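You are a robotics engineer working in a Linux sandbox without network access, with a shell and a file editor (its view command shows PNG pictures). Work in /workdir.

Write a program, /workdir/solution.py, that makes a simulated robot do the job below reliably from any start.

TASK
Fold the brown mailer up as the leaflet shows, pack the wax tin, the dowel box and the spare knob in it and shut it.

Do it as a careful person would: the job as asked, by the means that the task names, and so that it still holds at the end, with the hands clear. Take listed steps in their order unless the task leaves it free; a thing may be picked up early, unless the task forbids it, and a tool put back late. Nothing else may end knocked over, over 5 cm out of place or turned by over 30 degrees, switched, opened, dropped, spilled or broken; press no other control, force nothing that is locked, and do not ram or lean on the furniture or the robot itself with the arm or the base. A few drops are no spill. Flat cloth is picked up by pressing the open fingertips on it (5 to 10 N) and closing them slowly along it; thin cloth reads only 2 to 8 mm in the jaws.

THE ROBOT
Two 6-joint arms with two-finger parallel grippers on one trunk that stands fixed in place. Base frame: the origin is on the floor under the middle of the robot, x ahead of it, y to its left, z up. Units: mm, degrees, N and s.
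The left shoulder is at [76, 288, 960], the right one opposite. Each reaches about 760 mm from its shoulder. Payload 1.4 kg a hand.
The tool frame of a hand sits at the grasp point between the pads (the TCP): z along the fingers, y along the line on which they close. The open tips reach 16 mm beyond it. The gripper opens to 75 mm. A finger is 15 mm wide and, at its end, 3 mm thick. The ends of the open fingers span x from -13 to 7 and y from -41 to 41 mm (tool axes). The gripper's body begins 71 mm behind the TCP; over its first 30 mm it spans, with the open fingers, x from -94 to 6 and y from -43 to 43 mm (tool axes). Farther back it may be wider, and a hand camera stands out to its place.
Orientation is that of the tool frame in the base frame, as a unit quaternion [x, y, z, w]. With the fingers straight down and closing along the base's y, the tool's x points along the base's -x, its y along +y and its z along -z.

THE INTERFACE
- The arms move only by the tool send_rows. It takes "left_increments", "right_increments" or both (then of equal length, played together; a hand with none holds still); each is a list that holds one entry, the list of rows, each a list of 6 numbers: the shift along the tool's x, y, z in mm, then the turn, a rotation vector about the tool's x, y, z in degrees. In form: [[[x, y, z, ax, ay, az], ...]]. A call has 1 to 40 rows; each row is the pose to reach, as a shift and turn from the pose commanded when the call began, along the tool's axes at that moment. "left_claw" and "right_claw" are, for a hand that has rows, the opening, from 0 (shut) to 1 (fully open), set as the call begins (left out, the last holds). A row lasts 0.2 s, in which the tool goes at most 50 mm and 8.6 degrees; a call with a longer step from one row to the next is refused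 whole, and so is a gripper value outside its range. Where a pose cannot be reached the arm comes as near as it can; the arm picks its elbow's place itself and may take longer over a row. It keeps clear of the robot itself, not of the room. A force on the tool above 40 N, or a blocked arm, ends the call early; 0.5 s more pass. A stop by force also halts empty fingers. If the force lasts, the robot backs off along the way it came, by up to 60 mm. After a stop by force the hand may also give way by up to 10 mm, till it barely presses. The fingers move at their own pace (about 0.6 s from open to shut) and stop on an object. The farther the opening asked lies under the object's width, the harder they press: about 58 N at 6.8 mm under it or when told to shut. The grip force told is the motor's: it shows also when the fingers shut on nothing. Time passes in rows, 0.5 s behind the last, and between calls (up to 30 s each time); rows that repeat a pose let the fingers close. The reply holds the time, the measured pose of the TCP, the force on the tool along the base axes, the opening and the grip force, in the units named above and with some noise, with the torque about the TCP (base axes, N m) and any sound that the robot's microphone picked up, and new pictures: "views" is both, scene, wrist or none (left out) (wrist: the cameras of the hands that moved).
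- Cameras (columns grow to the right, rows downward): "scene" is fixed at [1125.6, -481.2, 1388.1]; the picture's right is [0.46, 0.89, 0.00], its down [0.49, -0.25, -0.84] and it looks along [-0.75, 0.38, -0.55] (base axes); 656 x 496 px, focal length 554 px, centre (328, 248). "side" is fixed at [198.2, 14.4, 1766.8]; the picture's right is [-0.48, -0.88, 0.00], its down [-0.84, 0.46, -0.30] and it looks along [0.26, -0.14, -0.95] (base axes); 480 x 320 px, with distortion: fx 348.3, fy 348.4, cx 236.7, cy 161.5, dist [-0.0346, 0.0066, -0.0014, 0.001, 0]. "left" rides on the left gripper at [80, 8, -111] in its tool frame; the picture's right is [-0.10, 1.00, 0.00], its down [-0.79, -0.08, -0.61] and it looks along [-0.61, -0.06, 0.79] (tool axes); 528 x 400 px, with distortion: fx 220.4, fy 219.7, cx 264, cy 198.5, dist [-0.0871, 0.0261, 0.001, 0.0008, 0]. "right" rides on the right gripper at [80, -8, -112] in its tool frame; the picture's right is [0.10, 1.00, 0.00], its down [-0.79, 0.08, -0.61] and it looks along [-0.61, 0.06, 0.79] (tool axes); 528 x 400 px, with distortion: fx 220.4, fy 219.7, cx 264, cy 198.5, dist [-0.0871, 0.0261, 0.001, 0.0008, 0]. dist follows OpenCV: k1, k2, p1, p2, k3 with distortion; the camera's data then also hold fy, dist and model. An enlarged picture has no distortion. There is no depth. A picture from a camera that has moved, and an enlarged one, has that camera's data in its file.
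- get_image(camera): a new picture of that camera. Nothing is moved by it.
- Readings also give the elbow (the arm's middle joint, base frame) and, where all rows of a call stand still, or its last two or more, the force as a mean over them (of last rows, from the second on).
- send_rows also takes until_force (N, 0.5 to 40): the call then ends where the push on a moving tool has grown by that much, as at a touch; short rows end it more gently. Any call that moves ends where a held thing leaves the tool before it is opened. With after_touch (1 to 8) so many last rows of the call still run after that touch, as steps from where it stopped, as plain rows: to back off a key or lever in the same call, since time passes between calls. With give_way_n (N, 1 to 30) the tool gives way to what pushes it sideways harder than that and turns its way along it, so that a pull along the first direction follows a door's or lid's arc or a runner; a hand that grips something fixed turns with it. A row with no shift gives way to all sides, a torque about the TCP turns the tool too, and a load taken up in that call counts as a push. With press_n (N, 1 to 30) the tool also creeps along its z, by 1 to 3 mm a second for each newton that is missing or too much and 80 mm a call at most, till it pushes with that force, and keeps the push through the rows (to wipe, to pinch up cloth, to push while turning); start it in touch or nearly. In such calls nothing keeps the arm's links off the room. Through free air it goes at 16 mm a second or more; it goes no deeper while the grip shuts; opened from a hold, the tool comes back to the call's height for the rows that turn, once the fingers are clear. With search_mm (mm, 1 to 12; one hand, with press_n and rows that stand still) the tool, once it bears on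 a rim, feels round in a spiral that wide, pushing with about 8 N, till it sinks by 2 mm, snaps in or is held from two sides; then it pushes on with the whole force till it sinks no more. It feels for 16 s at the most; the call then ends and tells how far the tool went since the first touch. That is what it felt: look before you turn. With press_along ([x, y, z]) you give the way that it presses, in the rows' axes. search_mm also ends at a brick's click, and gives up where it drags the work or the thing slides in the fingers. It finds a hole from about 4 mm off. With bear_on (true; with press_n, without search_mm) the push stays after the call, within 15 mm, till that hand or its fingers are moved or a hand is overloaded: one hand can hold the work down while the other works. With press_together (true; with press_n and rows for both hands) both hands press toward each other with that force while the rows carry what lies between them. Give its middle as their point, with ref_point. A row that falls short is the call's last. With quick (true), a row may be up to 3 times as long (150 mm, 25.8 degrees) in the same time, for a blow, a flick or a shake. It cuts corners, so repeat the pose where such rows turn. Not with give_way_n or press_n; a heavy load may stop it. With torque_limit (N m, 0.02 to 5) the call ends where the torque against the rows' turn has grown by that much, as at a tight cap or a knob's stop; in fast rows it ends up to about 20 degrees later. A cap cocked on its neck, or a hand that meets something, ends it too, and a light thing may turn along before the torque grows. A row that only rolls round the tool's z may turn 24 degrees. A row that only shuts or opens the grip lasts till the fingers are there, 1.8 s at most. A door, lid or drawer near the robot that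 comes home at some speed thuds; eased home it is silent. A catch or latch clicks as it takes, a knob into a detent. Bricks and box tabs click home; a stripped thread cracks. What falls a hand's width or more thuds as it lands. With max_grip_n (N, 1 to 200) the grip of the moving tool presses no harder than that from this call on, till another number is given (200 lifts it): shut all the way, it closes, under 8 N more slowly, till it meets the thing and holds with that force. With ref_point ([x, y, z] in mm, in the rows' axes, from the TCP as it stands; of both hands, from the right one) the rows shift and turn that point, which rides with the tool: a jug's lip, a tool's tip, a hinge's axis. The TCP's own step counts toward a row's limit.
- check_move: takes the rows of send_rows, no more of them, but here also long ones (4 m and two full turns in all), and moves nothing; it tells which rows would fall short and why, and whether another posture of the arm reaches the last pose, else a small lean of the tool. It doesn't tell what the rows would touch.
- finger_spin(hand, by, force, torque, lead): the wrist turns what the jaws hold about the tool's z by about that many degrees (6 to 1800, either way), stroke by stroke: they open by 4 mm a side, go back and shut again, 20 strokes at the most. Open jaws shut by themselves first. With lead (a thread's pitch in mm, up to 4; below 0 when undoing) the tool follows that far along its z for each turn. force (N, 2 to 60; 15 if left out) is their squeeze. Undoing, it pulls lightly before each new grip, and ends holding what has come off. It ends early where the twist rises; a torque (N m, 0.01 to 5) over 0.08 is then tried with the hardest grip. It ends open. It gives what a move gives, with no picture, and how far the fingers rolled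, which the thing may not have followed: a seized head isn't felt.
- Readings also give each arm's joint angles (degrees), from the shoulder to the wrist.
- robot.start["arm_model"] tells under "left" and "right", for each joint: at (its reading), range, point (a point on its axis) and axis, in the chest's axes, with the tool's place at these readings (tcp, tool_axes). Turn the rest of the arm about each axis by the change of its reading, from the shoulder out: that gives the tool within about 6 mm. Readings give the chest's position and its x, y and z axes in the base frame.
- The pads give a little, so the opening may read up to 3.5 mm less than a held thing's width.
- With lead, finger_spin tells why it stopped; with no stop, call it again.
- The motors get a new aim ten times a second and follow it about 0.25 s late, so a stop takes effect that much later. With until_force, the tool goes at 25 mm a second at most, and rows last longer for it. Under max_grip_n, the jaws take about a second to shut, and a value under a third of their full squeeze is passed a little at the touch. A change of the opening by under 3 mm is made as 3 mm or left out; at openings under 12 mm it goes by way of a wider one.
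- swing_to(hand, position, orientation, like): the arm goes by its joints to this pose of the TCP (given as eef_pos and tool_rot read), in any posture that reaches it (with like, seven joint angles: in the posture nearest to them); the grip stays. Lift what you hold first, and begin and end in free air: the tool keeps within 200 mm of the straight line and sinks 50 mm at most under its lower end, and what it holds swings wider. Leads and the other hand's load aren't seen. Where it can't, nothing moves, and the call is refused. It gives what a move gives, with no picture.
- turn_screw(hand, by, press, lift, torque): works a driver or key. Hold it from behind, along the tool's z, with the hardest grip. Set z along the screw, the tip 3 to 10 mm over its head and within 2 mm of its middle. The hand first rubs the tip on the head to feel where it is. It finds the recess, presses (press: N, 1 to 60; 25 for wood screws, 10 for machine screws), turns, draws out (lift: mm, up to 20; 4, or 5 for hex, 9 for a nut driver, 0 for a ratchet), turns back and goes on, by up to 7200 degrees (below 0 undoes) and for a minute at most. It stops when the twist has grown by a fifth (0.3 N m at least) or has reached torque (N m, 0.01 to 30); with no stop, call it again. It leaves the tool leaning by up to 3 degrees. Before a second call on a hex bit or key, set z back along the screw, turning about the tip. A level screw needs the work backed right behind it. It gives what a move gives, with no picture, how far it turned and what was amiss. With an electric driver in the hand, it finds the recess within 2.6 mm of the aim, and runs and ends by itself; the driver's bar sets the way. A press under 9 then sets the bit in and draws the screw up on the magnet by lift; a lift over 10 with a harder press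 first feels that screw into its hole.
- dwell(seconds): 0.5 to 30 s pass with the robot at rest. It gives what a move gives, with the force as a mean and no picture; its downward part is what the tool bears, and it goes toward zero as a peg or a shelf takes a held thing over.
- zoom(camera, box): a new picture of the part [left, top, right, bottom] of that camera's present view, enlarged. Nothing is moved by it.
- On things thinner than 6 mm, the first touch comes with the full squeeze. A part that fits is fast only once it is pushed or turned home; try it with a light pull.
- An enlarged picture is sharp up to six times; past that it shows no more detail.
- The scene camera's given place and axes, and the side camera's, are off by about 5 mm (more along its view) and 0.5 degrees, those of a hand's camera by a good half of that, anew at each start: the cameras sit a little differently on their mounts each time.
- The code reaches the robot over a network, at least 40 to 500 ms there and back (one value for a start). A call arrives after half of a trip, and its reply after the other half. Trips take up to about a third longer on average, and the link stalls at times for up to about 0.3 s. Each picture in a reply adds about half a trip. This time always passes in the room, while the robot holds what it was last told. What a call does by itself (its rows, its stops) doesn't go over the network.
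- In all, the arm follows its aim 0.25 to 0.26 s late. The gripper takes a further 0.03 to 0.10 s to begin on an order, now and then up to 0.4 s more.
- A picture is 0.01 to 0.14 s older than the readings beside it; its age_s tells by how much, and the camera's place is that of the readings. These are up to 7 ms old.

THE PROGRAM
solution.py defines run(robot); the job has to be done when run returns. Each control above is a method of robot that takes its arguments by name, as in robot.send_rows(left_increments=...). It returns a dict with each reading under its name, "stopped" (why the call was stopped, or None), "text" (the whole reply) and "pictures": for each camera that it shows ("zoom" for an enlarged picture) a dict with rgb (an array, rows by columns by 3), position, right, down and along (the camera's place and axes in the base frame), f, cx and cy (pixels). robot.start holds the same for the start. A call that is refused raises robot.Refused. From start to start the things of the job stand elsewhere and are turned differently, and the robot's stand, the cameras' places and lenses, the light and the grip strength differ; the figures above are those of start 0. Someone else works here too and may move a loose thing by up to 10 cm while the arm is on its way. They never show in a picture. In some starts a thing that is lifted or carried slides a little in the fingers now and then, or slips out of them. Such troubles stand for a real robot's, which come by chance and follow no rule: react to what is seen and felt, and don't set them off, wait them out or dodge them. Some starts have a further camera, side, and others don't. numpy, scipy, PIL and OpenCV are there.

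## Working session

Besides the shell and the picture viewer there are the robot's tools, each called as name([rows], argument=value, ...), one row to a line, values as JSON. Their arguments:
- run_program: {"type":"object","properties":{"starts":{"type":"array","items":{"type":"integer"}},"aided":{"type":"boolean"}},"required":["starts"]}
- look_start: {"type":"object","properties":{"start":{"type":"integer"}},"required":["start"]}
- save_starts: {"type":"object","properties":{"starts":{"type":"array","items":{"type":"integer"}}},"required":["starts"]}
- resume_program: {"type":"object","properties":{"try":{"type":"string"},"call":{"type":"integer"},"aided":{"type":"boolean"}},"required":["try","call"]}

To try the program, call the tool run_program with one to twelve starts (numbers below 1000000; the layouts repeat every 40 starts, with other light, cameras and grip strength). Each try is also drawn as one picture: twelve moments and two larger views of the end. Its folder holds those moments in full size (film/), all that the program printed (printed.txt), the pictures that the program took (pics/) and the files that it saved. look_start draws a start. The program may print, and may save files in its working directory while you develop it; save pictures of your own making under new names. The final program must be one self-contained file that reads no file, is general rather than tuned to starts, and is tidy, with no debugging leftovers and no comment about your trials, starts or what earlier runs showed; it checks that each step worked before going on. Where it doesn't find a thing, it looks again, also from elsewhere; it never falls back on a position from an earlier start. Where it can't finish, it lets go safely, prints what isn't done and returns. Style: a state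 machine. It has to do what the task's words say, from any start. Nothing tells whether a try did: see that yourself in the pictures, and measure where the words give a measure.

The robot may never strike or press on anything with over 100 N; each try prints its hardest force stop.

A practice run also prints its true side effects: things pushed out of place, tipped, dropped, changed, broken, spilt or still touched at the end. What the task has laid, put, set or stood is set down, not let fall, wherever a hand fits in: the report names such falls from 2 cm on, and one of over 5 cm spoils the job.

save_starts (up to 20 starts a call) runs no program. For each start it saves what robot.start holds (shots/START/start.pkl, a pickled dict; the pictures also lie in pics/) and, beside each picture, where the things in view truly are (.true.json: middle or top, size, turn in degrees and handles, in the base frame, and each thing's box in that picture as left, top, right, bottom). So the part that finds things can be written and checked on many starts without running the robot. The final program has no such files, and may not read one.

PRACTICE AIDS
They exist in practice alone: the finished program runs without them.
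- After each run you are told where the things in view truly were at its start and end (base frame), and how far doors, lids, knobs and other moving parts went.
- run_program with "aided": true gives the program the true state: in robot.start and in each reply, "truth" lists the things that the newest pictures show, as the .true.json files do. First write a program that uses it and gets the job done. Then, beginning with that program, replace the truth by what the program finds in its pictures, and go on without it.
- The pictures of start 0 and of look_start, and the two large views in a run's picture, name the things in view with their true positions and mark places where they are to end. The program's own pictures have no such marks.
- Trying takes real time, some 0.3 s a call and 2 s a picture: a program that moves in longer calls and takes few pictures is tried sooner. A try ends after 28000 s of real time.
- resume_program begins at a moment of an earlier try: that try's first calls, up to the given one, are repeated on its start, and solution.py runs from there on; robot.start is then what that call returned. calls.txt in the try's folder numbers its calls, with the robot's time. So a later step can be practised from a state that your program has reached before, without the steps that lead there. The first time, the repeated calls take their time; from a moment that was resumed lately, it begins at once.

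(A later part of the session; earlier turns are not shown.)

```bash
cd /workdir; ls; ls runs | tail -20; wc -l src/*.py
```

```text
dev
pics
runs
shots
solution.py
src
start0
064_start3
065_start22
066_start22
067_start22
068_start12
068_start22
068_start3
068_start6
069_start3
070_start3
071_start3
072_start3
073_start41
073_start44
073_start45
073_start47
073_start48
073_start50
073_start51
073_start53
  402 src/10_rig.py
   85 src/20_sight.py
  307 src/22_mailer.py
   79 src/24_things.py
  132 src/26_eyes.py
  494 src/30_steps.py
  471 src/40_job.py
 1970 total
```

```bash
cd /workdir; cat src/40_job.py
```

```text
# ------------------------------------------------------------------ the job

MIDDLE = vec(390, 20, 770)  # of the room in which the mailer is worked on
FOLDING = Place(385, 0, -90)  # where the mailer stands from the ears on, with its front toward the robot
PLEASING = .35  # the least agreement between the mailer and the pictures


class Stuck(Exception):
    """The job cannot go on."""


def lookout(hand, variant=0):
    """From where a hand's camera looks at the mailer."""
    camera, lean, distance = ((118, 28, 465), (152, 24, 440), (97, 34, 410))[variant]
    return viewpoint(MIDDLE, distance, leaning(camera * OUTWARD[hand], lean))


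def astray(box, goal, distance, turn):
    return np.linalg.norm(box.origin - goal.origin) > distance or abs(wrap(box.yaw - goal.yaw)) > turn


class Job:
    """The state machine. A state that finds its goal met names the next one; else it works, looks and stays."""

    def __init__(self, robot):
        self.rig = Rig(robot)
        self.eyes, self.mailer = Eyes(self.rig), Mailer()
        self.edge = None  # the x of the table's near edge
        self.leaflet = np.zeros((0, 3))
        self.fixes = []  # what the pictures of the flat blank tell of the cameras
        self.sights, self.table_sights = [], []  # the newest pictures of the mailer, and of the table
        self.things, self.packed = {}, []  # where the things on the table are, and those in the mailer
        self.unsure = {}  # the creases that have been worked on since the last look, and the range of each
        self.taken = None  # the grasp of the thing that is carried, and where it was taken
        self.clicked = set()  # the sides on which the tabs have been heard to go in
        self.tries = Counter()

    def run(self):
        state = self.survey
        try:
            while state:
                try:
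                    state = state()
                except (Trouble, self.rig.robot.Refused) as trouble:
                    print(f'In "{state.__name__}": {trouble}.')
                    self.recover()
            print('The mailer is folded, packed and shut.')
        except Stuck as stuck:
            self.free_hands()
            print(f'Not done: could not {stuck}; the mailer is not packed and shut.')

    def attempt(self, what, tries, creases=()):
        """Counts a try at something. The creases that it moves are given with their lowest, likely and highest angle."""
        self.tries[what] += 1
        if self.tries[what] > tries:
            raise Stuck(what)
        self.unsure.update(creases)

    # ---- looking

    def glance(self, hands, reach=35):
        """Follows the mailer in new pictures, from these hands as they are and from the fixed cameras."""
        mailer = copy.deepcopy(self.mailer)
        for crease, (_, likely, _) in self.unsure.items():
            mailer[crease] = likely
        points = np.r_[mailer.points(), self.mailer.points()]
        self.sights = [self.eyes.take_close(camera, points) for camera in (*hands, *self.eyes.stands)]
        return self.accept(mailer, reach)

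    def accept(self, mailer, reach):
        spans = {crease: (low, high) for crease, (low, _, high) in self.unsure.items()}
        if track(mailer, self.sights, reach, spans) < PLEASING:
            return False
        self.mailer, self.unsure = mailer, {}
        self.note_obstacles()
        return True

    def look(self, reach=35):
        """Takes the hands away and finds the mailer, from elsewhere and on the whole table if need be."""
        self.rig.swing_apart({hand: lookout(hand) for hand in HANDS})
        if self.glance(HANDS, reach):
            return
        for variant in range(3):
            self.rig.swing_apart({hand: lookout(hand, variant) for hand in HANDS})
            self.sights = [self.eyes.take(camera) for camera in (*HANDS, *self.eyes.stands)]
            mailer = copy.deepcopy(self.mailer)
            for crease, angles in self.unsure.items():
                mailer[crease] = angles[(1, 0, 2)[variant]]
            find_anywhere(mailer, self.sights, SLACK)
            if self.accept(mailer, 30):
                return
        raise Stuck('find the mailer')

    def look_for_things(self):
        """Finds the things that aren't packed yet, looking from further places until all are seen."""
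        missing, sights = [name for name in BERTHS if name not in self.packed and name not in self.things], []
        for x, y, lean in ((400, 340, 16), (600, 300, 24), (420, 120, 18), (420, 500, 22)):
            if not missing:
                break
            self.rig.swing_apart({hand: viewpoint(vec(x, y * OUTWARD[hand], TABLE), 410, leaning(
                165 * OUTWARD[hand], lean)) for hand in HANDS})
            sights += [self.eyes.take(camera) for camera in (*HANDS, *(() if sights else self.eyes.stands))]
            found = {name: find_thing(name, sights) for name in missing}
            self.things.update({name: place for name, place in found.items() if place})
            missing = [name for name in missing if name not in self.things]
            self.table_sights = sights
        if missing:
            raise Stuck(f'find the {missing[0]}')
        self.note_obstacles()

    def note_obstacles(self, but=None):
        self.rig.obstacles = np.concatenate(
            [self.mailer.points(), self.leaflet] + [body(name, place) for name, place in self.things.items() if name != but])

    # ---- getting out of trouble

    def free_hands(self):
        """Puts a carried thing back, opens the jaws and draws the hands away."""
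        rig = self.rig
        steps = []
        if self.taken and rig.loaded:
            grasp, at = self.taken
            steps += [lambda: rig.swing(grasp.hand, over(at, grasp, LOW)), lambda: set_down(rig, at, grasp)]
        for hand in HANDS:
            steps += [lambda hand=hand: self.release(hand)]
        for step in steps + [lambda: rig.swing_apart({hand: lookout(hand) for hand in HANDS})]:
            try:
                step()
            except (Trouble, rig.robot.Refused):
                pass
        self.taken = None

    def release(self, hand):
        rig = self.rig
        rig.loaded.discard(hand)
        rig.goal[hand] = rig.here(hand)
        if rig.goal[hand].at[2] < TABLE + 230:
            rig.grip(hand, min(OPEN, rig.width(hand) + 18), hold=2)
            rig.shift(hand, 25 * Z - 55 * rig.goal[hand].axes[:, 2])

    def recover(self):
        while True:
            self.attempt('keep the arms from being stopped', 12)
            self.free_hands()
            try:
                return self.look(60) if self.edge else None
            except (Trouble, self.rig.robot.Refused):
                pass

    # ---- getting ready

    def survey(self):
        """Finds the flat blank with cameras that are not yet calibrated."""
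        self.attempt('find the blank', 5)
        turn, self.edge = self.tries['find the blank'], None
        if turn == 1:
            sights = [self.eyes.develop(camera, picture) for camera, picture in self.rig.robot.start['pictures'].items()]
        else:
            self.rig.swing_apart({hand: lookout(hand, turn % 3) for hand in HANDS})
            sights = [self.eyes.take(camera) for camera in (*HANDS, *self.eyes.stands)]
        stands = [sight for sight in sights if sight.camera not in HANDS]
        find_anywhere(self.mailer, sights if turn > 2 else stands, ROUGH_SLACK if turn > 2 else STAND_DOUBT[18:])
        fixes = [self.eyes.fix(self.mailer, sight, 9 * (sight.camera in HANDS)) for sight in sights]
        self.leaflet = find_leaflet(sights)
        self.sights = [sight for sight, fix in zip(sights, fixes) if fix]
        self.fixes = [fix for fix in fixes if fix]
        return self.calibrate if len(self.fixes) > 1 else self.survey

    def calibrate(self):
        """Looks at the blank from many postures of each arm, which tells where the hands truly are."""
        rig, eyes, fixes = self.rig, self.eyes, self.fixes
        self.attempt('calibrate the arms', 3)
        eyes.adjust(self.mailer, fixes)
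        self.note_obstacles()

        def add(camera):
            sight = eyes.take(camera)
            fix = eyes.fix(self.mailer, sight, 9 if sum(fix.mount.camera == camera for fix in fixes) < 3 else 3)
            if fix:
                fixes.append(fix)
                self.sights.append(sight)
                eyes.adjust(self.mailer, fixes)

        for hand in HANDS:
            rig.park(OTHER[hand])
            for aim in tour(rig, hand, self.mailer.box.at(*HUB)) + [lookout(hand)]:
                rig.swing(hand, aim, OPEN, hold=2)
                add(hand)
        rig.swing_apart({hand: lookout(hand) for hand in HANDS})
        for camera in (*HANDS, *eyes.stands):
            add(camera)
        good = Counter(fix.mount.camera for fix, miss in zip(fixes, eyes.adjust(self.mailer, fixes)) if miss < 6)
        if min(good[hand] for hand in HANDS) < 12 or sum(good.values()) < .85 * len(fixes):
            return self.survey
        self.edge, self.leaflet = find_edge(self.sights), find_leaflet(self.sights[-12:])
        return self.clear

    def prying_place(self):
        """Where the blank lies while its long walls are raised, with its front away from the robot."""
        return Place(max(410, self.edge + 120), 110, 100)

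    def out_of_the_way(self, at, name):
        """By how much a thing at this point clears the room that the blank and the hands need."""
        hubs = [place.at(*HUB) for place in between(self.mailer.box, self.prying_place(), HUB)]
        hubs += [vec(self.edge + 110, hub[1], TABLE) for hub in hubs] + [vec(380, 150, TABLE)]
        return min(cdist([at], hubs).min() - 250 - ACROSS[name] / 2, abs(at[1]) - 405)

    def clear(self):
        """Sets the three things aside, where the blank does not sweep them and they can be taken later."""
        self.look_for_things()
        for name, place in self.things.items():
            self.note_obstacles(but=name)
            if self.out_of_the_way(place.origin, name) < 0 or self.packing_grasp(name, place)[1] < 12:
                self.attempt(f'set the {name} aside', 4)
                self.set_aside(name)
                return self.clear
        self.look()
        return self.align

    # ---- moving the things

    def packing_grasp(self, name, place):
        return best_grasp(self.rig, name, place, self.rig.obstacles, [BERTHS[name][2]])

    def fetch(self, name, choose):
        """Looks at the thing from close by, and picks it up with the grasp that choose gives for its place."""
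        rig = self.rig
        self.note_obstacles(but=name)
        place = self.things.pop(name)
        for _ in range(3):
            grasp, ease = choose(name, place)
            if ease < 3:
                raise Trouble(f'no hand gets at the {name}')
            rig.swing(grasp.hand, over(place.origin, grasp, OVER_WALLS), OPEN)
            rig.go(grasp.hand, over(place.origin, grasp, LOW - 4), hold=2)
            seen = find_thing(name, [self.eyes.take(grasp.hand)], place.origin)
            if seen is None:
                raise Trouble(f'the {name} is not where it was')
            if not astray(seen, place, 12, 10):
                grasp = grasp._replace(camera=grasp.camera + wrap(seen.yaw - place.yaw))
                self.taken = grasp, seen.origin
                pick_up(rig, seen.origin, grasp)
                return grasp, seen
            place = seen
        raise Trouble(f'the {name} does not stay put')

    def free_spot(self, name, hand):
        """A place on the bare table, out of the way and apart from the other things."""
        others = [place.origin for other, place in self.things.items() if other != name] + [vec(0, 0, 0)]
        rim = np.c_[rings(25, 60), np.zeros(24)]

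        def merit(at):
            bare = np.max([sample(bare_table(sight), sight.project(at + rim)) for sight in self.table_sights], 0)
            return (min(self.out_of_the_way(at, name), 15) + min(cdist([at], others).min() - 135, 0)
                    - 100 * (bare < .5).mean() - np.linalg.norm(at[:2] - (430, 430 * OUTWARD[hand])) / 15)

        xs = np.arange(max(330, self.edge + 70), 560, 20)
        return max(grid(xs, OUTWARD[hand] * np.arange(415, 500, 15), [TABLE]), key=merit)

    def set_aside(self, name):
        rig = self.rig
        grasp, place = self.fetch(name, lambda name, place: best_grasp(
            rig, name, place, rig.obstacles, (22, 10, 0, 30, 38, -12, -24), endwise=True))
        spot = self.free_spot(name, grasp.hand)
        turned = lambda camera: Place(*spot[:2], place.yaw + camera - grasp.camera if name == DOWELS else 0)

        def merit(camera):
            later = self.packing_grasp(name, turned(camera))[1] if name == DOWELS else np.inf
            return min(ease(rig, spot, grasp._replace(camera=camera), rig.obstacles), later) - abs(
                wrap(camera - grasp.camera)) / 60

        camera = max(np.arange(45, 230, 15) * OUTWARD[grasp.hand], key=merit)
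        rig.swing(grasp.hand, over(spot, grasp._replace(camera=camera), LOW))
        set_down(rig, spot, grasp._replace(camera=camera))
        self.things[name], self.taken = turned(camera), None

    # ---- folding

    def align(self):
        """Slides and turns the flat blank to where its front wall can be lifted."""
        goal = self.prying_place()
        if not astray(self.mailer.box, goal, 25, 7):
            return self.pry
        self.attempt('turn the blank', 14)
        places, touches = plan_drag(self.rig, self.mailer.box, goal, self.edge)
        drag(self.rig, places, touches)
        self.mailer.box = places[-1]
        self.look(70)
        return self.align

    def pry(self):
        """Gives the front wall its first bend."""
        if self.mailer[FRONT] > 15:
            return self.raise_front
        box = self.mailer.box
        if astray(box, self.prying_place(), 70, 18) or box.at(*HUB)[0] < self.edge + 45:
            return self.align
        self.attempt('lift the front wall', 8, {FRONT: (0, 12, 50)})
        pry_front(self.rig, LEFT, box)
        self.look()
        return self.pry

    def raise_front(self):
        if self.mailer[FRONT] > 45:
            return self.raise_back
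        if self.mailer[FRONT] < 12:
            return self.pry
        self.attempt('raise the front wall', 4, {FRONT: (0, 62, 100)})
        push_front_up(self.rig, LEFT, self.mailer.box)
        self.look()
        return self.raise_front

    def raise_back(self):
        """Folds the back wall and, in the same grip, turns the mailer most of the way round."""
        if self.mailer[BACK] > 45:
            return self.turn
        rig, box = self.rig, self.mailer.box
        self.attempt('raise the back wall', 3, {FRONT: (10, 42, 100), BACK: (0, 75, 100)})
        depth = take_front(rig, LEFT, box, PRY_X, self.mailer[FRONT])
        self.mailer.box = box = carry(rig, LEFT, box, Place(max(420, self.edge + 120), 110, 100))
        fold_back(rig, LEFT, box, depth)
        self.mailer.box = carry(rig, LEFT, box, Place(max(365, self.edge + 70), 170, -105))
        let_go(rig, LEFT, OPEN)
        self.look()
        return self.raise_back

    def turn(self):
        """Brings the mailer to the middle, with its front toward the robot."""
        if not astray(self.mailer.box, FOLDING, 25, 8):
            return self.square_front
        self.bring_back()
        return self.turn

    def bring_back(self):
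        box, front = self.mailer.box, self.mailer[FRONT]
        self.attempt('bring the mailer to the middle', 6, {FRONT: (front - 25, front, 100)})
        hand = LEFT if box.origin[1] > -30 else RIGHT
        take_front(self.rig, hand, box, side_of(box, hand) * PRY_X, front)
        self.mailer.box = carry(self.rig, hand, box, FOLDING)
        let_go(self.rig, hand, OPEN)
        self.look()

    def square_front(self):
        if self.mailer[FRONT] > 82:
            return self.ears
        box = self.mailer.box
        self.attempt('fold the front wall upright', 3, {FRONT: (20, 88, 110)})
        pin_side(self.rig, RIGHT, box)
        crease_front(self.rig, LEFT, box, self.mailer[FRONT])
        lift_off(self.rig, RIGHT)
        self.look()
        return self.square_front

    def ears(self):
        rig, box = self.rig, self.mailer.box
        for hand in HANDS:
            side = side_of(box, hand)
            ears = [(end, (ear, side)) for end, ear in ((1, BACK_EAR), (-1, FRONT_EAR)) if self.mailer[ear, side] < 80]
            if ears:
                self.attempt(f'fold the {hand} ears', 3,
                             {FRONT: (60, 88, 100), **{ear: (-20, 91, 130) for _, ear in ears}})
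                depth = hold_front(rig, OTHER[hand], box, self.mailer[FRONT])
                rig.go(OTHER[hand], holding(box, OTHER[hand], depth, 80))
                for end, _ in ears:
                    fold_ear(rig, hand, box, end, self.mailer[BACK] if end > 0 else 80)
                rig.go(OTHER[hand], holding(box, OTHER[hand], depth, 91))
                let_go(rig, OTHER[hand], 40)
                self.look()
                return self.ears
        return self.sides

    def sides(self):
        """Rolls the side walls in. One that stands by itself after its tabs have clicked is done."""
        rig, mailer, box = self.rig, self.mailer, self.mailer.box
        for hand in (RIGHT, LEFT):
            side, what = side_of(box, hand), f'roll the {hand} side wall in'
            rolled = mailer[TOP, side] + mailer[INNER, side]
            if mailer[OUTER, side] > 82 and (hand in self.clicked or (self.tries[what] > 1 and rolled > 165)):
                mailer[TOP, side], mailer[INNER, side] = 87, 92
                continue
            self.attempt(what, 4, {(OUTER, side): (0, 89.5, 95), (INNER, side): (-90, 92, 100),
                                   FRONT: (75, 89, 93), BACK: (65, 88, 93)})
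            flat, first = mailer[OUTER, side] < 30, mailer[OUTER, -side] < 82
            if first:
                hold_back_upright(rig, hand if flat else OTHER[hand], box, mailer[BACK], 88.5 if flat else 94)
            if first and not flat:
                let_go(rig, OTHER[hand], 40)
            hold_side(rig, OTHER[hand], box)
            if first and flat:
                let_go(rig, hand, 40)
            (raise_side if flat else raise_side_again)(rig, hand, box)
            mailer[TOP, side] = 87
            if latch_side(rig, hand, box):
                self.clicked.add(hand)
            let_go(rig, OTHER[hand], 40)
            self.look()
            return self.sides
        return self.pack

    # ---- packing and shutting

    def pack(self):
        name = next((name for name in BERTHS if name not in self.packed), None)
        if astray(self.mailer.box, FOLDING, *((35, 12) if name else (25, 6))):
            self.bring_back()
            return self.pack
        if name is None:
            return self.wings
        self.look_for_things()
        self.attempt(f'pack the {name}', 6)
        self.note_obstacles(but=name)
        if self.packing_grasp(name, self.things[name])[1] < 6:
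            self.set_aside(name)
            return self.pack
        rig, (x, y, _) = self.rig, BERTHS[name]
        grasp, _ = self.fetch(name, self.packing_grasp)
        box, hand = self.mailer.box, grasp.hand
        grasp = grasp._replace(camera=box.yaw - 90)
        rig.swing(hand, over(box.at(side_of(box, hand) * 200, y), grasp, LOW))
        rig.go(hand, over(box.at(side_of(box, hand) * 160, y), grasp, OVER_WALLS), over(box.at(x, y), grasp, OVER_WALLS),
               hold=2)
        if not self.glance([hand], 20) or astray(self.mailer.box, box, 20, 10):
            raise Trouble('the mailer is not where it was')
        set_down(rig, self.mailer.box.at(x, y, 1.6), grasp._replace(camera=self.mailer.box.yaw - 90))
        self.taken = None
        self.look()
        place = find_thing(name, self.sights, self.mailer.box.at(x, y), 60)
        if place and (abs(self.mailer.box.local(place.origin)[:2]) < (80, 45)).all():
            self.packed.append(name)
        return self.pack

    def tilt(self):
        """How far the lid is on its way from upright to shut."""
        return self.mailer[BACK] + self.mailer[LID] - 90

    def wings(self):
        rig, box = self.rig, self.mailer.box
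        for hand in (RIGHT, LEFT):
            wing = WING, side_of(box, hand)
            if self.mailer[wing] < 82:
                self.attempt(f'fold the {hand} wing', 3, {LID: (-25, 0, 25), wing: (0, 95, 130)})
                take_tuck(rig, OTHER[hand], box, self.tilt())
                fold_wing(rig, hand, box)
                leave_tuck(rig, OTHER[hand], box)
                self.look()
                return self.wings
        return self.tuck

    def tuck(self):
        if self.mailer[TUCK] > 50:
            return self.shut
        box = self.mailer.box
        self.attempt('fold the tuck flap', 3, {LID: (-35, -5, 25), TUCK: (-10, 66, 110)})
        take_tuck(self.rig, RIGHT, box, self.tilt())
        crease_tuck(self.rig, RIGHT, box)
        self.look()
        return self.tuck

    def shut(self):
        if self.tilt() > 85 and self.mailer[TUCK] > 80:
            return None
        self.attempt('shut the lid', 4, {LID: (-20, 90, 92), TUCK: (40, 89, 125)})
        tuck_in(self.rig, RIGHT, self.mailer.box, self.tilt(), self.mailer[TUCK])
        self.look()
        return self.shut


def run(robot):
    Job(robot).run()
```

```bash
cd /workdir; cat src/10_rig.py
```

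```text
"""Folds a roll-end mailer from its flat blank, packs three things in it and shuts it.

Lengths are in mm, angles in degrees and forces in N. The mailer's own frame has its
origin under the middle of the base, y toward the lid and z up.
"""
import copy
import re
from collections import Counter, namedtuple
from functools import partial

import cv2
import numpy as np
from scipy.linalg import block_diag
from scipy.ndimage import minimum_filter
from scipy.spatial.distance import cdist
from scipy.spatial.transform import Rotation

X, Y, Z = np.eye(3)
RAD = np.pi / 180
LEFT, RIGHT = HANDS = ('left', 'right')
OTHER = {LEFT: RIGHT, RIGHT: LEFT}
OUTWARD = {LEFT: 1, RIGHT: -1}
TABLE = 740.  # the height of the table's top


class Trouble(Exception):
    """A step did not come out as it should."""


# ------------------------------------------------------------------ geometry

def vec(*parts):
    return np.array(parts, float)


def unit(v):
    return np.asarray(v, float) / np.linalg.norm(v)


def sin(degrees):
    return np.sin(degrees * RAD)


def cos(degrees):
    return np.cos(degrees * RAD)


def wrap(degrees):
    return (degrees + 180) % 360 - 180


def skew(v):
    return np.array([[0, -v[2], v[1]], [v[2], 0, -v[0]], [-v[1], v[0], 0]], float)


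def spin(rotation_vector):
    """The matrix of a rotation vector given in degrees."""
    return cv2.Rodrigues(np.asarray(rotation_vector, float) * RAD)[0]


def turn_of(matrix):
    return Rotation.from_matrix(matrix).as_rotvec(degrees=True)


def upright(camera):
    """The hand with its fingers down and its camera toward that bearing."""
    return spin(camera * Z) @ np.diag([1., -1, -1])


def blend(a, b, share):
    return a[0] + (b[0] - a[0]) * share, a[1] @ spin(turn_of(a[1].T @ b[1]) * share)


class Place:
    """A frame that lies on the table."""

    def __init__(self, x, y, yaw):
        self.origin, self.yaw, self.axes = vec(x, y, TABLE), yaw, spin(yaw * Z)

    def at(self, x, y, z=0.):
        return self.origin + self.axes @ vec(x, y, z)

    def along(self, x, y, z=0.):
        return self.axes @ vec(x, y, z)

    def local(self, points):
        return (points - self.origin) @ self.axes

    def hand(self, lean_x, lean_y, camera):
        """A hand that leans toward x, then toward y, with its camera toward that bearing."""
        return self.axes @ spin(-lean_y * X) @ spin(lean_x * Y) @ upright(camera)


# ------------------------------------------------------------------ the arms

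TIP = vec(0, 0, 16)
OPEN = 75.
JOINTS = [0, 1, 3, 4, 5, 6]
STIFFNESS = vec(450, 400, 400, 11, 11, 11)  # N m per radian
BEAM = vec(-200, -435, 800), vec(165, 435, 860)  # the corners of the beam that bears the arms
FINGER_BALLS = np.array([(0, 2, 9, 8), (-12, 4, -14, 15), (-30, 6, -38, 21)])  # x, y, z and radius
HAND_BALLS = np.array([(-20, 20, -76, 32), (-20, -20, -76, 32), (-68, 20, -76, 32), (-68, -20, -76, 32),
                       (-44, 0, -125, 32), (-44, 0, -170, 34), (35, 0, -122, 12), (88, 0, -119, 24)])

# Where a point of the hand is to be, and the force that the hand is to meet there.
Aim = namedtuple('Aim', 'at axes force point', defaults=(np.zeros(3), TIP))


class Arm:
    """One arm's kinematics, and how far the real arm lies from what its motors read."""

    def __init__(self, model, chest):
        self.home = vec(*model['at'])[JOINTS] * RAD
        self.limits = np.array(model['range'])[JOINTS] * RAD
        self.limits[2, 0] = 30 * RAD  # a straighter elbow spoils the reading of force
        self.pivots = np.array(model['point'])[JOINTS] + chest
        self.shafts = np.array([unit(model['axis'][k]) for k in JOINTS])
        self.skews = [skew(shaft) for shaft in self.shafts]
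        self.tcp = vec(*model['tcp']) + chest
        self.tool = Rotation.from_matrix(np.array(model['tool_axes']).T).as_matrix()
        self.errors = np.zeros(24)  # joint zeros, arm mount, sag by joint, camera mount; six of each

    def forward(self, q):
        axes, shift = np.eye(3), np.zeros(3)
        pivots, shafts = np.zeros((2, 6, 3))
        for k, (angle, cross) in enumerate(zip(q - self.home, self.skews)):
            pivots[k], shafts[k] = axes @ self.pivots[k] + shift, axes @ self.shafts[k]
            axes = axes + axes @ (np.sin(angle) * cross + (1 - np.cos(angle)) * cross @ cross)
            shift = pivots[k] - axes @ self.pivots[k]
        tcp = axes @ self.tcp + shift
        return tcp, axes @ self.tool, np.vstack([np.cross(shafts, tcp - pivots).T, shafts.T]), pivots

    def inverse(self, tcp, axes, q=None):
        """The joint angles for a pose, or the nearest to it, and whether they reach it."""
        if q is None:
            wrist = tcp + axes @ vec(-44, 0, -166) - self.pivots[0]
            bearing = np.arctan2(wrist[1], wrist[0]) / RAD
            roll = wrap(np.arctan2(axes[1, 0], axes[0, 0]) / RAD - bearing - 180)
            q = vec(bearing * self.shafts[0, 2], 30, 90, 55, 90, roll * self.shafts[5, 2]) * RAD
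        for _ in range(40):
            now, now_axes, jacobian, _ = self.forward(q)
            miss = np.r_[tcp - now, 200 * RAD * turn_of(axes @ now_axes.T)]
            if np.abs(miss).max() < .02:
                return q, True
            jacobian[3:] *= 200
            change = np.linalg.solve(jacobian.T @ jacobian + 4 * np.eye(6), jacobian.T @ miss)
            q = q + change * min(1, .5 / np.abs(change).max())
        return q, False

    def margin(self, q):
        """The degrees that are left to the nearest limit of a joint."""
        return min((q - self.limits[:, 0]).min(), (self.limits[:, 1] - q).min()) / RAD

    def balls(self, q, width):
        """The middles and radii of balls that hold the fingers, the hand, the wrist and the forearm."""
        (tcp, axes), (_, _, jacobian, pivots) = self.true_pose(q), self.forward(q)
        finger = FINGER_BALLS + (0, width / 2, 0, 0)
        hand = np.r_[finger, finger * (1, -1, 1, 1), HAND_BALLS]
        motor = tcp + axes @ vec(-44, 0, -166) + 72 * jacobian[3:, 4]
        forearm = np.linspace(pivots[3], pivots[2], 5)
        return np.r_[tcp + hand[:, :3] @ axes.T, [motor], forearm], np.r_[hand[:, 3], [40] * 6]

    def sensitivity(self, q):
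        """How the TCP shifts and turns with each of the arm's own errors."""
        tcp, axes, jacobian, pivots = self.forward(q)
        joints = np.vstack([jacobian[:3] * RAD, jacobian[3:]])
        mount = np.eye(6)
        mount[:3, 3:] = -skew(tcp - self.pivots[0]) * RAD
        weight = tcp + axes @ vec(-30, 0, -110)
        load = (jacobian[3:].T * np.cross(weight - pivots, -Z)).sum(1) / 100
        return np.hstack([joints, mount, joints * load])

    def error(self, q):
        error = self.sensitivity(q) @ self.errors[:18]
        return error[:3], spin(error[3:])

    def posture(self, tcp, axes, q=None):
        """What the motors read when the hand truly has this pose, and their margin."""
        shift, twist = self.error(self.inverse(tcp, axes, q)[0])
        q, reached = self.inverse(tcp - shift, twist.T @ axes, q)
        return q, self.margin(q) if reached else -99.

    def true_pose(self, q):
        (tcp, axes, _, _), (shift, twist) = self.forward(q), self.error(q)
        return tcp + shift, twist @ axes

    def command(self, tcp, axes, force, moment, q):
        """The pose to ask for, so that the hand truly comes to this one against that load."""
        q, margin = self.posture(tcp, axes, q)
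        if margin < 0:
            raise Trouble(f'a hand cannot reach {tcp.round()}')
        give = self.forward(q)[2].T @ np.r_[force, moment] / 1000 / STIFFNESS
        return *self.forward(q - give)[:2], q


class Rig:
    """The robot, moved and read in true poses."""

    def __init__(self, robot):
        self.robot, self.reading = robot, robot.start
        chest = vec(*robot.start['chest position'])
        self.arms = {hand: Arm(robot.start['arm_model'][hand], chest) for hand in HANDS}
        self.sent, self.goal = {}, {}
        self.adrift = set()  # the hands whose commanded pose is only known roughly
        self.loaded = set()  # the hands that carry a thing
        self.obstacles = np.zeros((0, 3))  # points of what stands on the table
        self.clicks = 0  # how many have been heard
        for hand in HANDS:
            self.settle(hand)

    def call(self, control, **arguments):
        reply = getattr(self.robot, control)(**arguments)
        if 'left_eef_pos' in reply:
            self.reading = reply
        self.clicks += ''.join(re.findall('heard:.*', reply['text'])).count('click')
        return reply

    def joints(self, hand):
        return vec(*self.reading[hand + '_joint angles'])[JOINTS] * RAD

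    def width(self, hand):
        return self.reading[hand + '_gripper_width']

    def force(self, hand):
        return vec(*self.reading[hand + '_force'])

    def read_pose(self, hand, reading=None):
        reading = reading or self.reading
        return vec(*reading[hand + '_eef_pos']), Rotation.from_quat(reading[hand + '_tool_rot']).as_matrix()

    def pose(self, hand):
        tcp, axes = self.read_pose(hand)
        shift, twist = self.arms[hand].error(self.joints(hand))
        return tcp + shift, twist @ axes

    def here(self, hand, point=TIP):
        tcp, axes = self.pose(hand)
        return Aim(tcp + axes @ point, axes, point=point)

    def settle(self, hand):
        """Takes the measured pose as the commanded one, as the robot does after a stop."""
        self.sent[hand], self.goal[hand] = self.read_pose(hand), self.here(hand)
        self.adrift.add(hand)

    def postures(self, hand, aims, q=None):
        """The joint angles for each of these aims, and the least margin to a joint's limit."""
        postures, least = [], 180
        for aim in aims:
            q, margin = self.arms[hand].posture(aim.at - aim.axes @ aim.point, aim.axes, q)
            postures.append(q)
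            least = min(least, margin)
        return postures, least

    def reaches(self, hand, aims):
        return self.postures(hand, aims)[1]

    def room(self, hand, q, width, obstacles):
        """For each of the arm's balls, how far it is from the beam and from these points."""
        middles, radii = self.arms[hand].balls(q, width)
        room = np.linalg.norm(middles - np.clip(middles, *BEAM), axis=1)
        if len(obstacles):
            room = np.minimum(room, cdist(middles, obstacles).min(1))
        return room - radii

    def line(self, hand, start, end):
        """Aims on the way that the joints take most simply, straightened where the arm can follow."""
        (first,), _ = self.postures(hand, [start])
        (last,), _ = self.postures(hand, [end])
        count = 2 + int(max(np.linalg.norm(end.at - start.at) / 40, np.abs(last - first).max() / RAD / 12))
        shares = np.linspace(0, 1, count)[1:-1]
        poses = [self.arms[hand].true_pose(first + (last - first) * share) for share in shares]
        curved = [Aim(tcp + axes @ end.point, axes, point=end.point) for tcp, axes in poses]
        straight = [aim._replace(at=start.at + (end.at - start.at) * share) for aim, share in zip(curved, shares)]
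        return (straight if self.reaches(hand, straight) > 3 else curved) + [end]

    def route(self, hand, end, width, company=True):
        """The shortest of a few ways to the aim that keeps clear of things, or else the clearest."""
        start, other = self.here(hand, end.point), OTHER[hand]
        width = max(self.width(hand), width or 0)
        middles, radii = self.arms[other].balls(self.joints(other), self.width(other))

        def room(aims):
            postures, margin = self.postures(hand, aims, self.joints(hand) if aims[0] is start else None)
            least = np.inf if margin > 1 else -1000
            for q in postures:
                own, sizes = self.arms[hand].balls(q, width)
                apart = (cdist(own, middles) - radii - sizes[:, None]).min() if company else np.inf
                least = min(least, self.room(hand, q, width, self.obstacles).min(), apart,
                            (own[:, 2] - sizes).min() - TABLE)
            return least

        def gates(aim):
            shifts = -80 * aim.axes[:, 2], 130 * Z, vec(0, 140 * OUTWARD[hand], 50)
            return [[]] + [[aim._replace(at=aim.at + by)] for by in shifts]

        enough, best = min(22, room([start]), room([end])) - 2, (-np.inf, None)
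        choices = [[start, *first, *second, end] for first in gates(start) for second in gates(end)]
        for stops in sorted(choices, key=lambda stops: sum(
                40 + np.linalg.norm(a.at - b.at) for a, b in zip(stops, stops[1:]))):
            way = [aim for a, b in zip(stops, stops[1:]) for aim in self.line(hand, a, b)]
            best = max(best, (room([start] + way), way), key=lambda pair: pair[0])
            if best[0] > enough:
                break
        return best[1]

    def swing(self, hand, aim, width=None, hold=0):
        """Goes to the aim through free air."""
        self.go(hand, *self.route(hand, aim, width), width=width, step=45, turn=8.2, hold=hold)

    def swing_apart(self, aims):
        """Takes the hands, opened, to aims on their own sides."""
        ways = {hand: self.route(hand, aim, None, len(aims) == 1) for hand, aim in aims.items()}
        self.move(ways, step=45, turn=8.2)
        self.move({hand: [aim] for hand, aim in aims.items()}, dict.fromkeys(aims, OPEN), hold=1, max_grip_n=200)
        for hand in self.adrift & set(aims):
            tcp, axes = self.sent[hand]
            self.call('swing_to', hand=hand, position=tcp.tolist(), like=list(self.reading[hand + '_joint angles']),
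                      orientation=Rotation.from_matrix(axes).as_quat().tolist())
            self.adrift.discard(hand)

    def move(self, ways, widths={}, step=30, turn=6, hold=0, **options):
        """Leads each hand through its aims, both in step, and sets the jaws as it begins."""
        legs = max(map(len, ways.values()))
        ways = {hand: [self.goal[hand]] + way + way[-1:] * (legs - len(way)) for hand, way in ways.items()}
        q = {hand: self.joints(hand) for hand in ways}
        rows = []
        for leg in range(legs):
            ends, count = {}, 1
            for hand, way in ways.items():
                a, b = way[leg:leg + 2]
                start = a.at + a.axes @ (b.point - a.point)
                ends[hand] = (start, a.axes), (b.at, b.axes)
                count = max(count, np.linalg.norm(b.at - start) / step, np.linalg.norm(b.force - a.force) / 7,
                            np.linalg.norm(turn_of(a.axes.T @ b.axes)) / turn)
            for share in np.linspace(0, 1, int(np.ceil(count)) + 1)[1:]:
                rows.append({})
                for hand, way in ways.items():
                    a, b = way[leg:leg + 2]
                    at, axes = blend(*ends[hand], share)
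                    force, lever = a.force + (b.force - a.force) * share, axes @ b.point
                    *rows[-1][hand], q[hand] = self.arms[hand].command(
                        at - lever, axes, force, np.cross(lever, force), q[hand])
        self.goal.update({hand: way[-1] for hand, way in ways.items()})
        options.update({hand + '_claw': float(np.clip(width / OPEN, 0, 1)) for hand, width in widths.items()})
        self.play(rows + rows[-1:] * hold, options)

    def subdivide(self, rows):
        """The rows with as many more between them as the limit on a step asks for."""
        fine = [self.sent]
        for row in rows:
            last = fine[-1]
            count = max(max(np.linalg.norm(pose[0] - last[hand][0]) / 48,
                            np.linalg.norm(turn_of(last[hand][1].T @ pose[1])) / 8.3) for hand, pose in row.items())
            fine += [{hand: blend(last[hand], pose, share) for hand, pose in row.items()}
                     for share in np.linspace(0, 1, int(count) + 2)[1:]]
        return fine[1:]

    def play(self, rows, options):
        """Sends the rows. Card that slides out of loose jaws is no reason to give up."""
        hands = list(rows[0])
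        while rows:
            rows = self.subdivide(rows)
            part, rows = rows[:40], rows[40:]
            for hand in hands:
                tcp, axes = self.sent[hand]
                options[hand + '_increments'] = [[np.r_[(row[hand][0] - tcp) @ axes,
                                                        turn_of(axes.T @ row[hand][1])].tolist() for row in part]]
            reply = self.call('send_rows', **options)
            self.sent.update(part[-1])
            slid = re.search(r'row (\d+).*left the tool', reply['stopped'] or '')
            if slid and not self.loaded & set(hands):
                self.sent.update({hand: self.read_pose(hand) for hand in HANDS})
                self.adrift.update(HANDS)
                rows = part[max(0, int(slid[1]) - 1):] + rows
            elif reply['stopped'] or re.search('out of reach|passed its limit', reply['text']):
                for hand in HANDS:
                    self.settle(hand)
                raise Trouble(f'a move was stopped ({reply["stopped"] or "out of reach"})')

    def go(self, hand, *aims, width=None, **options):
        self.move({hand: list(aims) or [self.goal[hand]]}, {} if width is None else {hand: width}, **options)

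    def insist(self, hand, way):
        """Adds to the push along that way what the hand lacks to get to its aim, and tells how much that is."""
        aim = self.goal[hand]
        levers = self.arms[hand].forward(self.joints(hand))[2].T @ np.r_[way, np.cross(aim.axes @ aim.point, way)]
        lag = (aim.at - self.here(hand, aim.point).at) @ way
        more = np.clip(1000 * lag / (levers ** 2 / STIFFNESS).sum(), -4, 4)
        self.go(hand, aim._replace(force=aim.force - more * way), hold=1)
        return more

    def grip(self, hand, width, force=200, hold=3):
        self.go(hand, width=width, hold=hold, max_grip_n=force)

    def dwell(self, seconds):
        self.call('dwell', seconds=seconds)

    def shift(self, hand, by, **options):
        self.go(hand, self.goal[hand]._replace(at=self.goal[hand].at + by, force=np.zeros(3)), **options)

    def park(self, hand):
        self.swing(hand, Aim(vec(260, 470 * OUTWARD[hand], 930), upright(180)))
```

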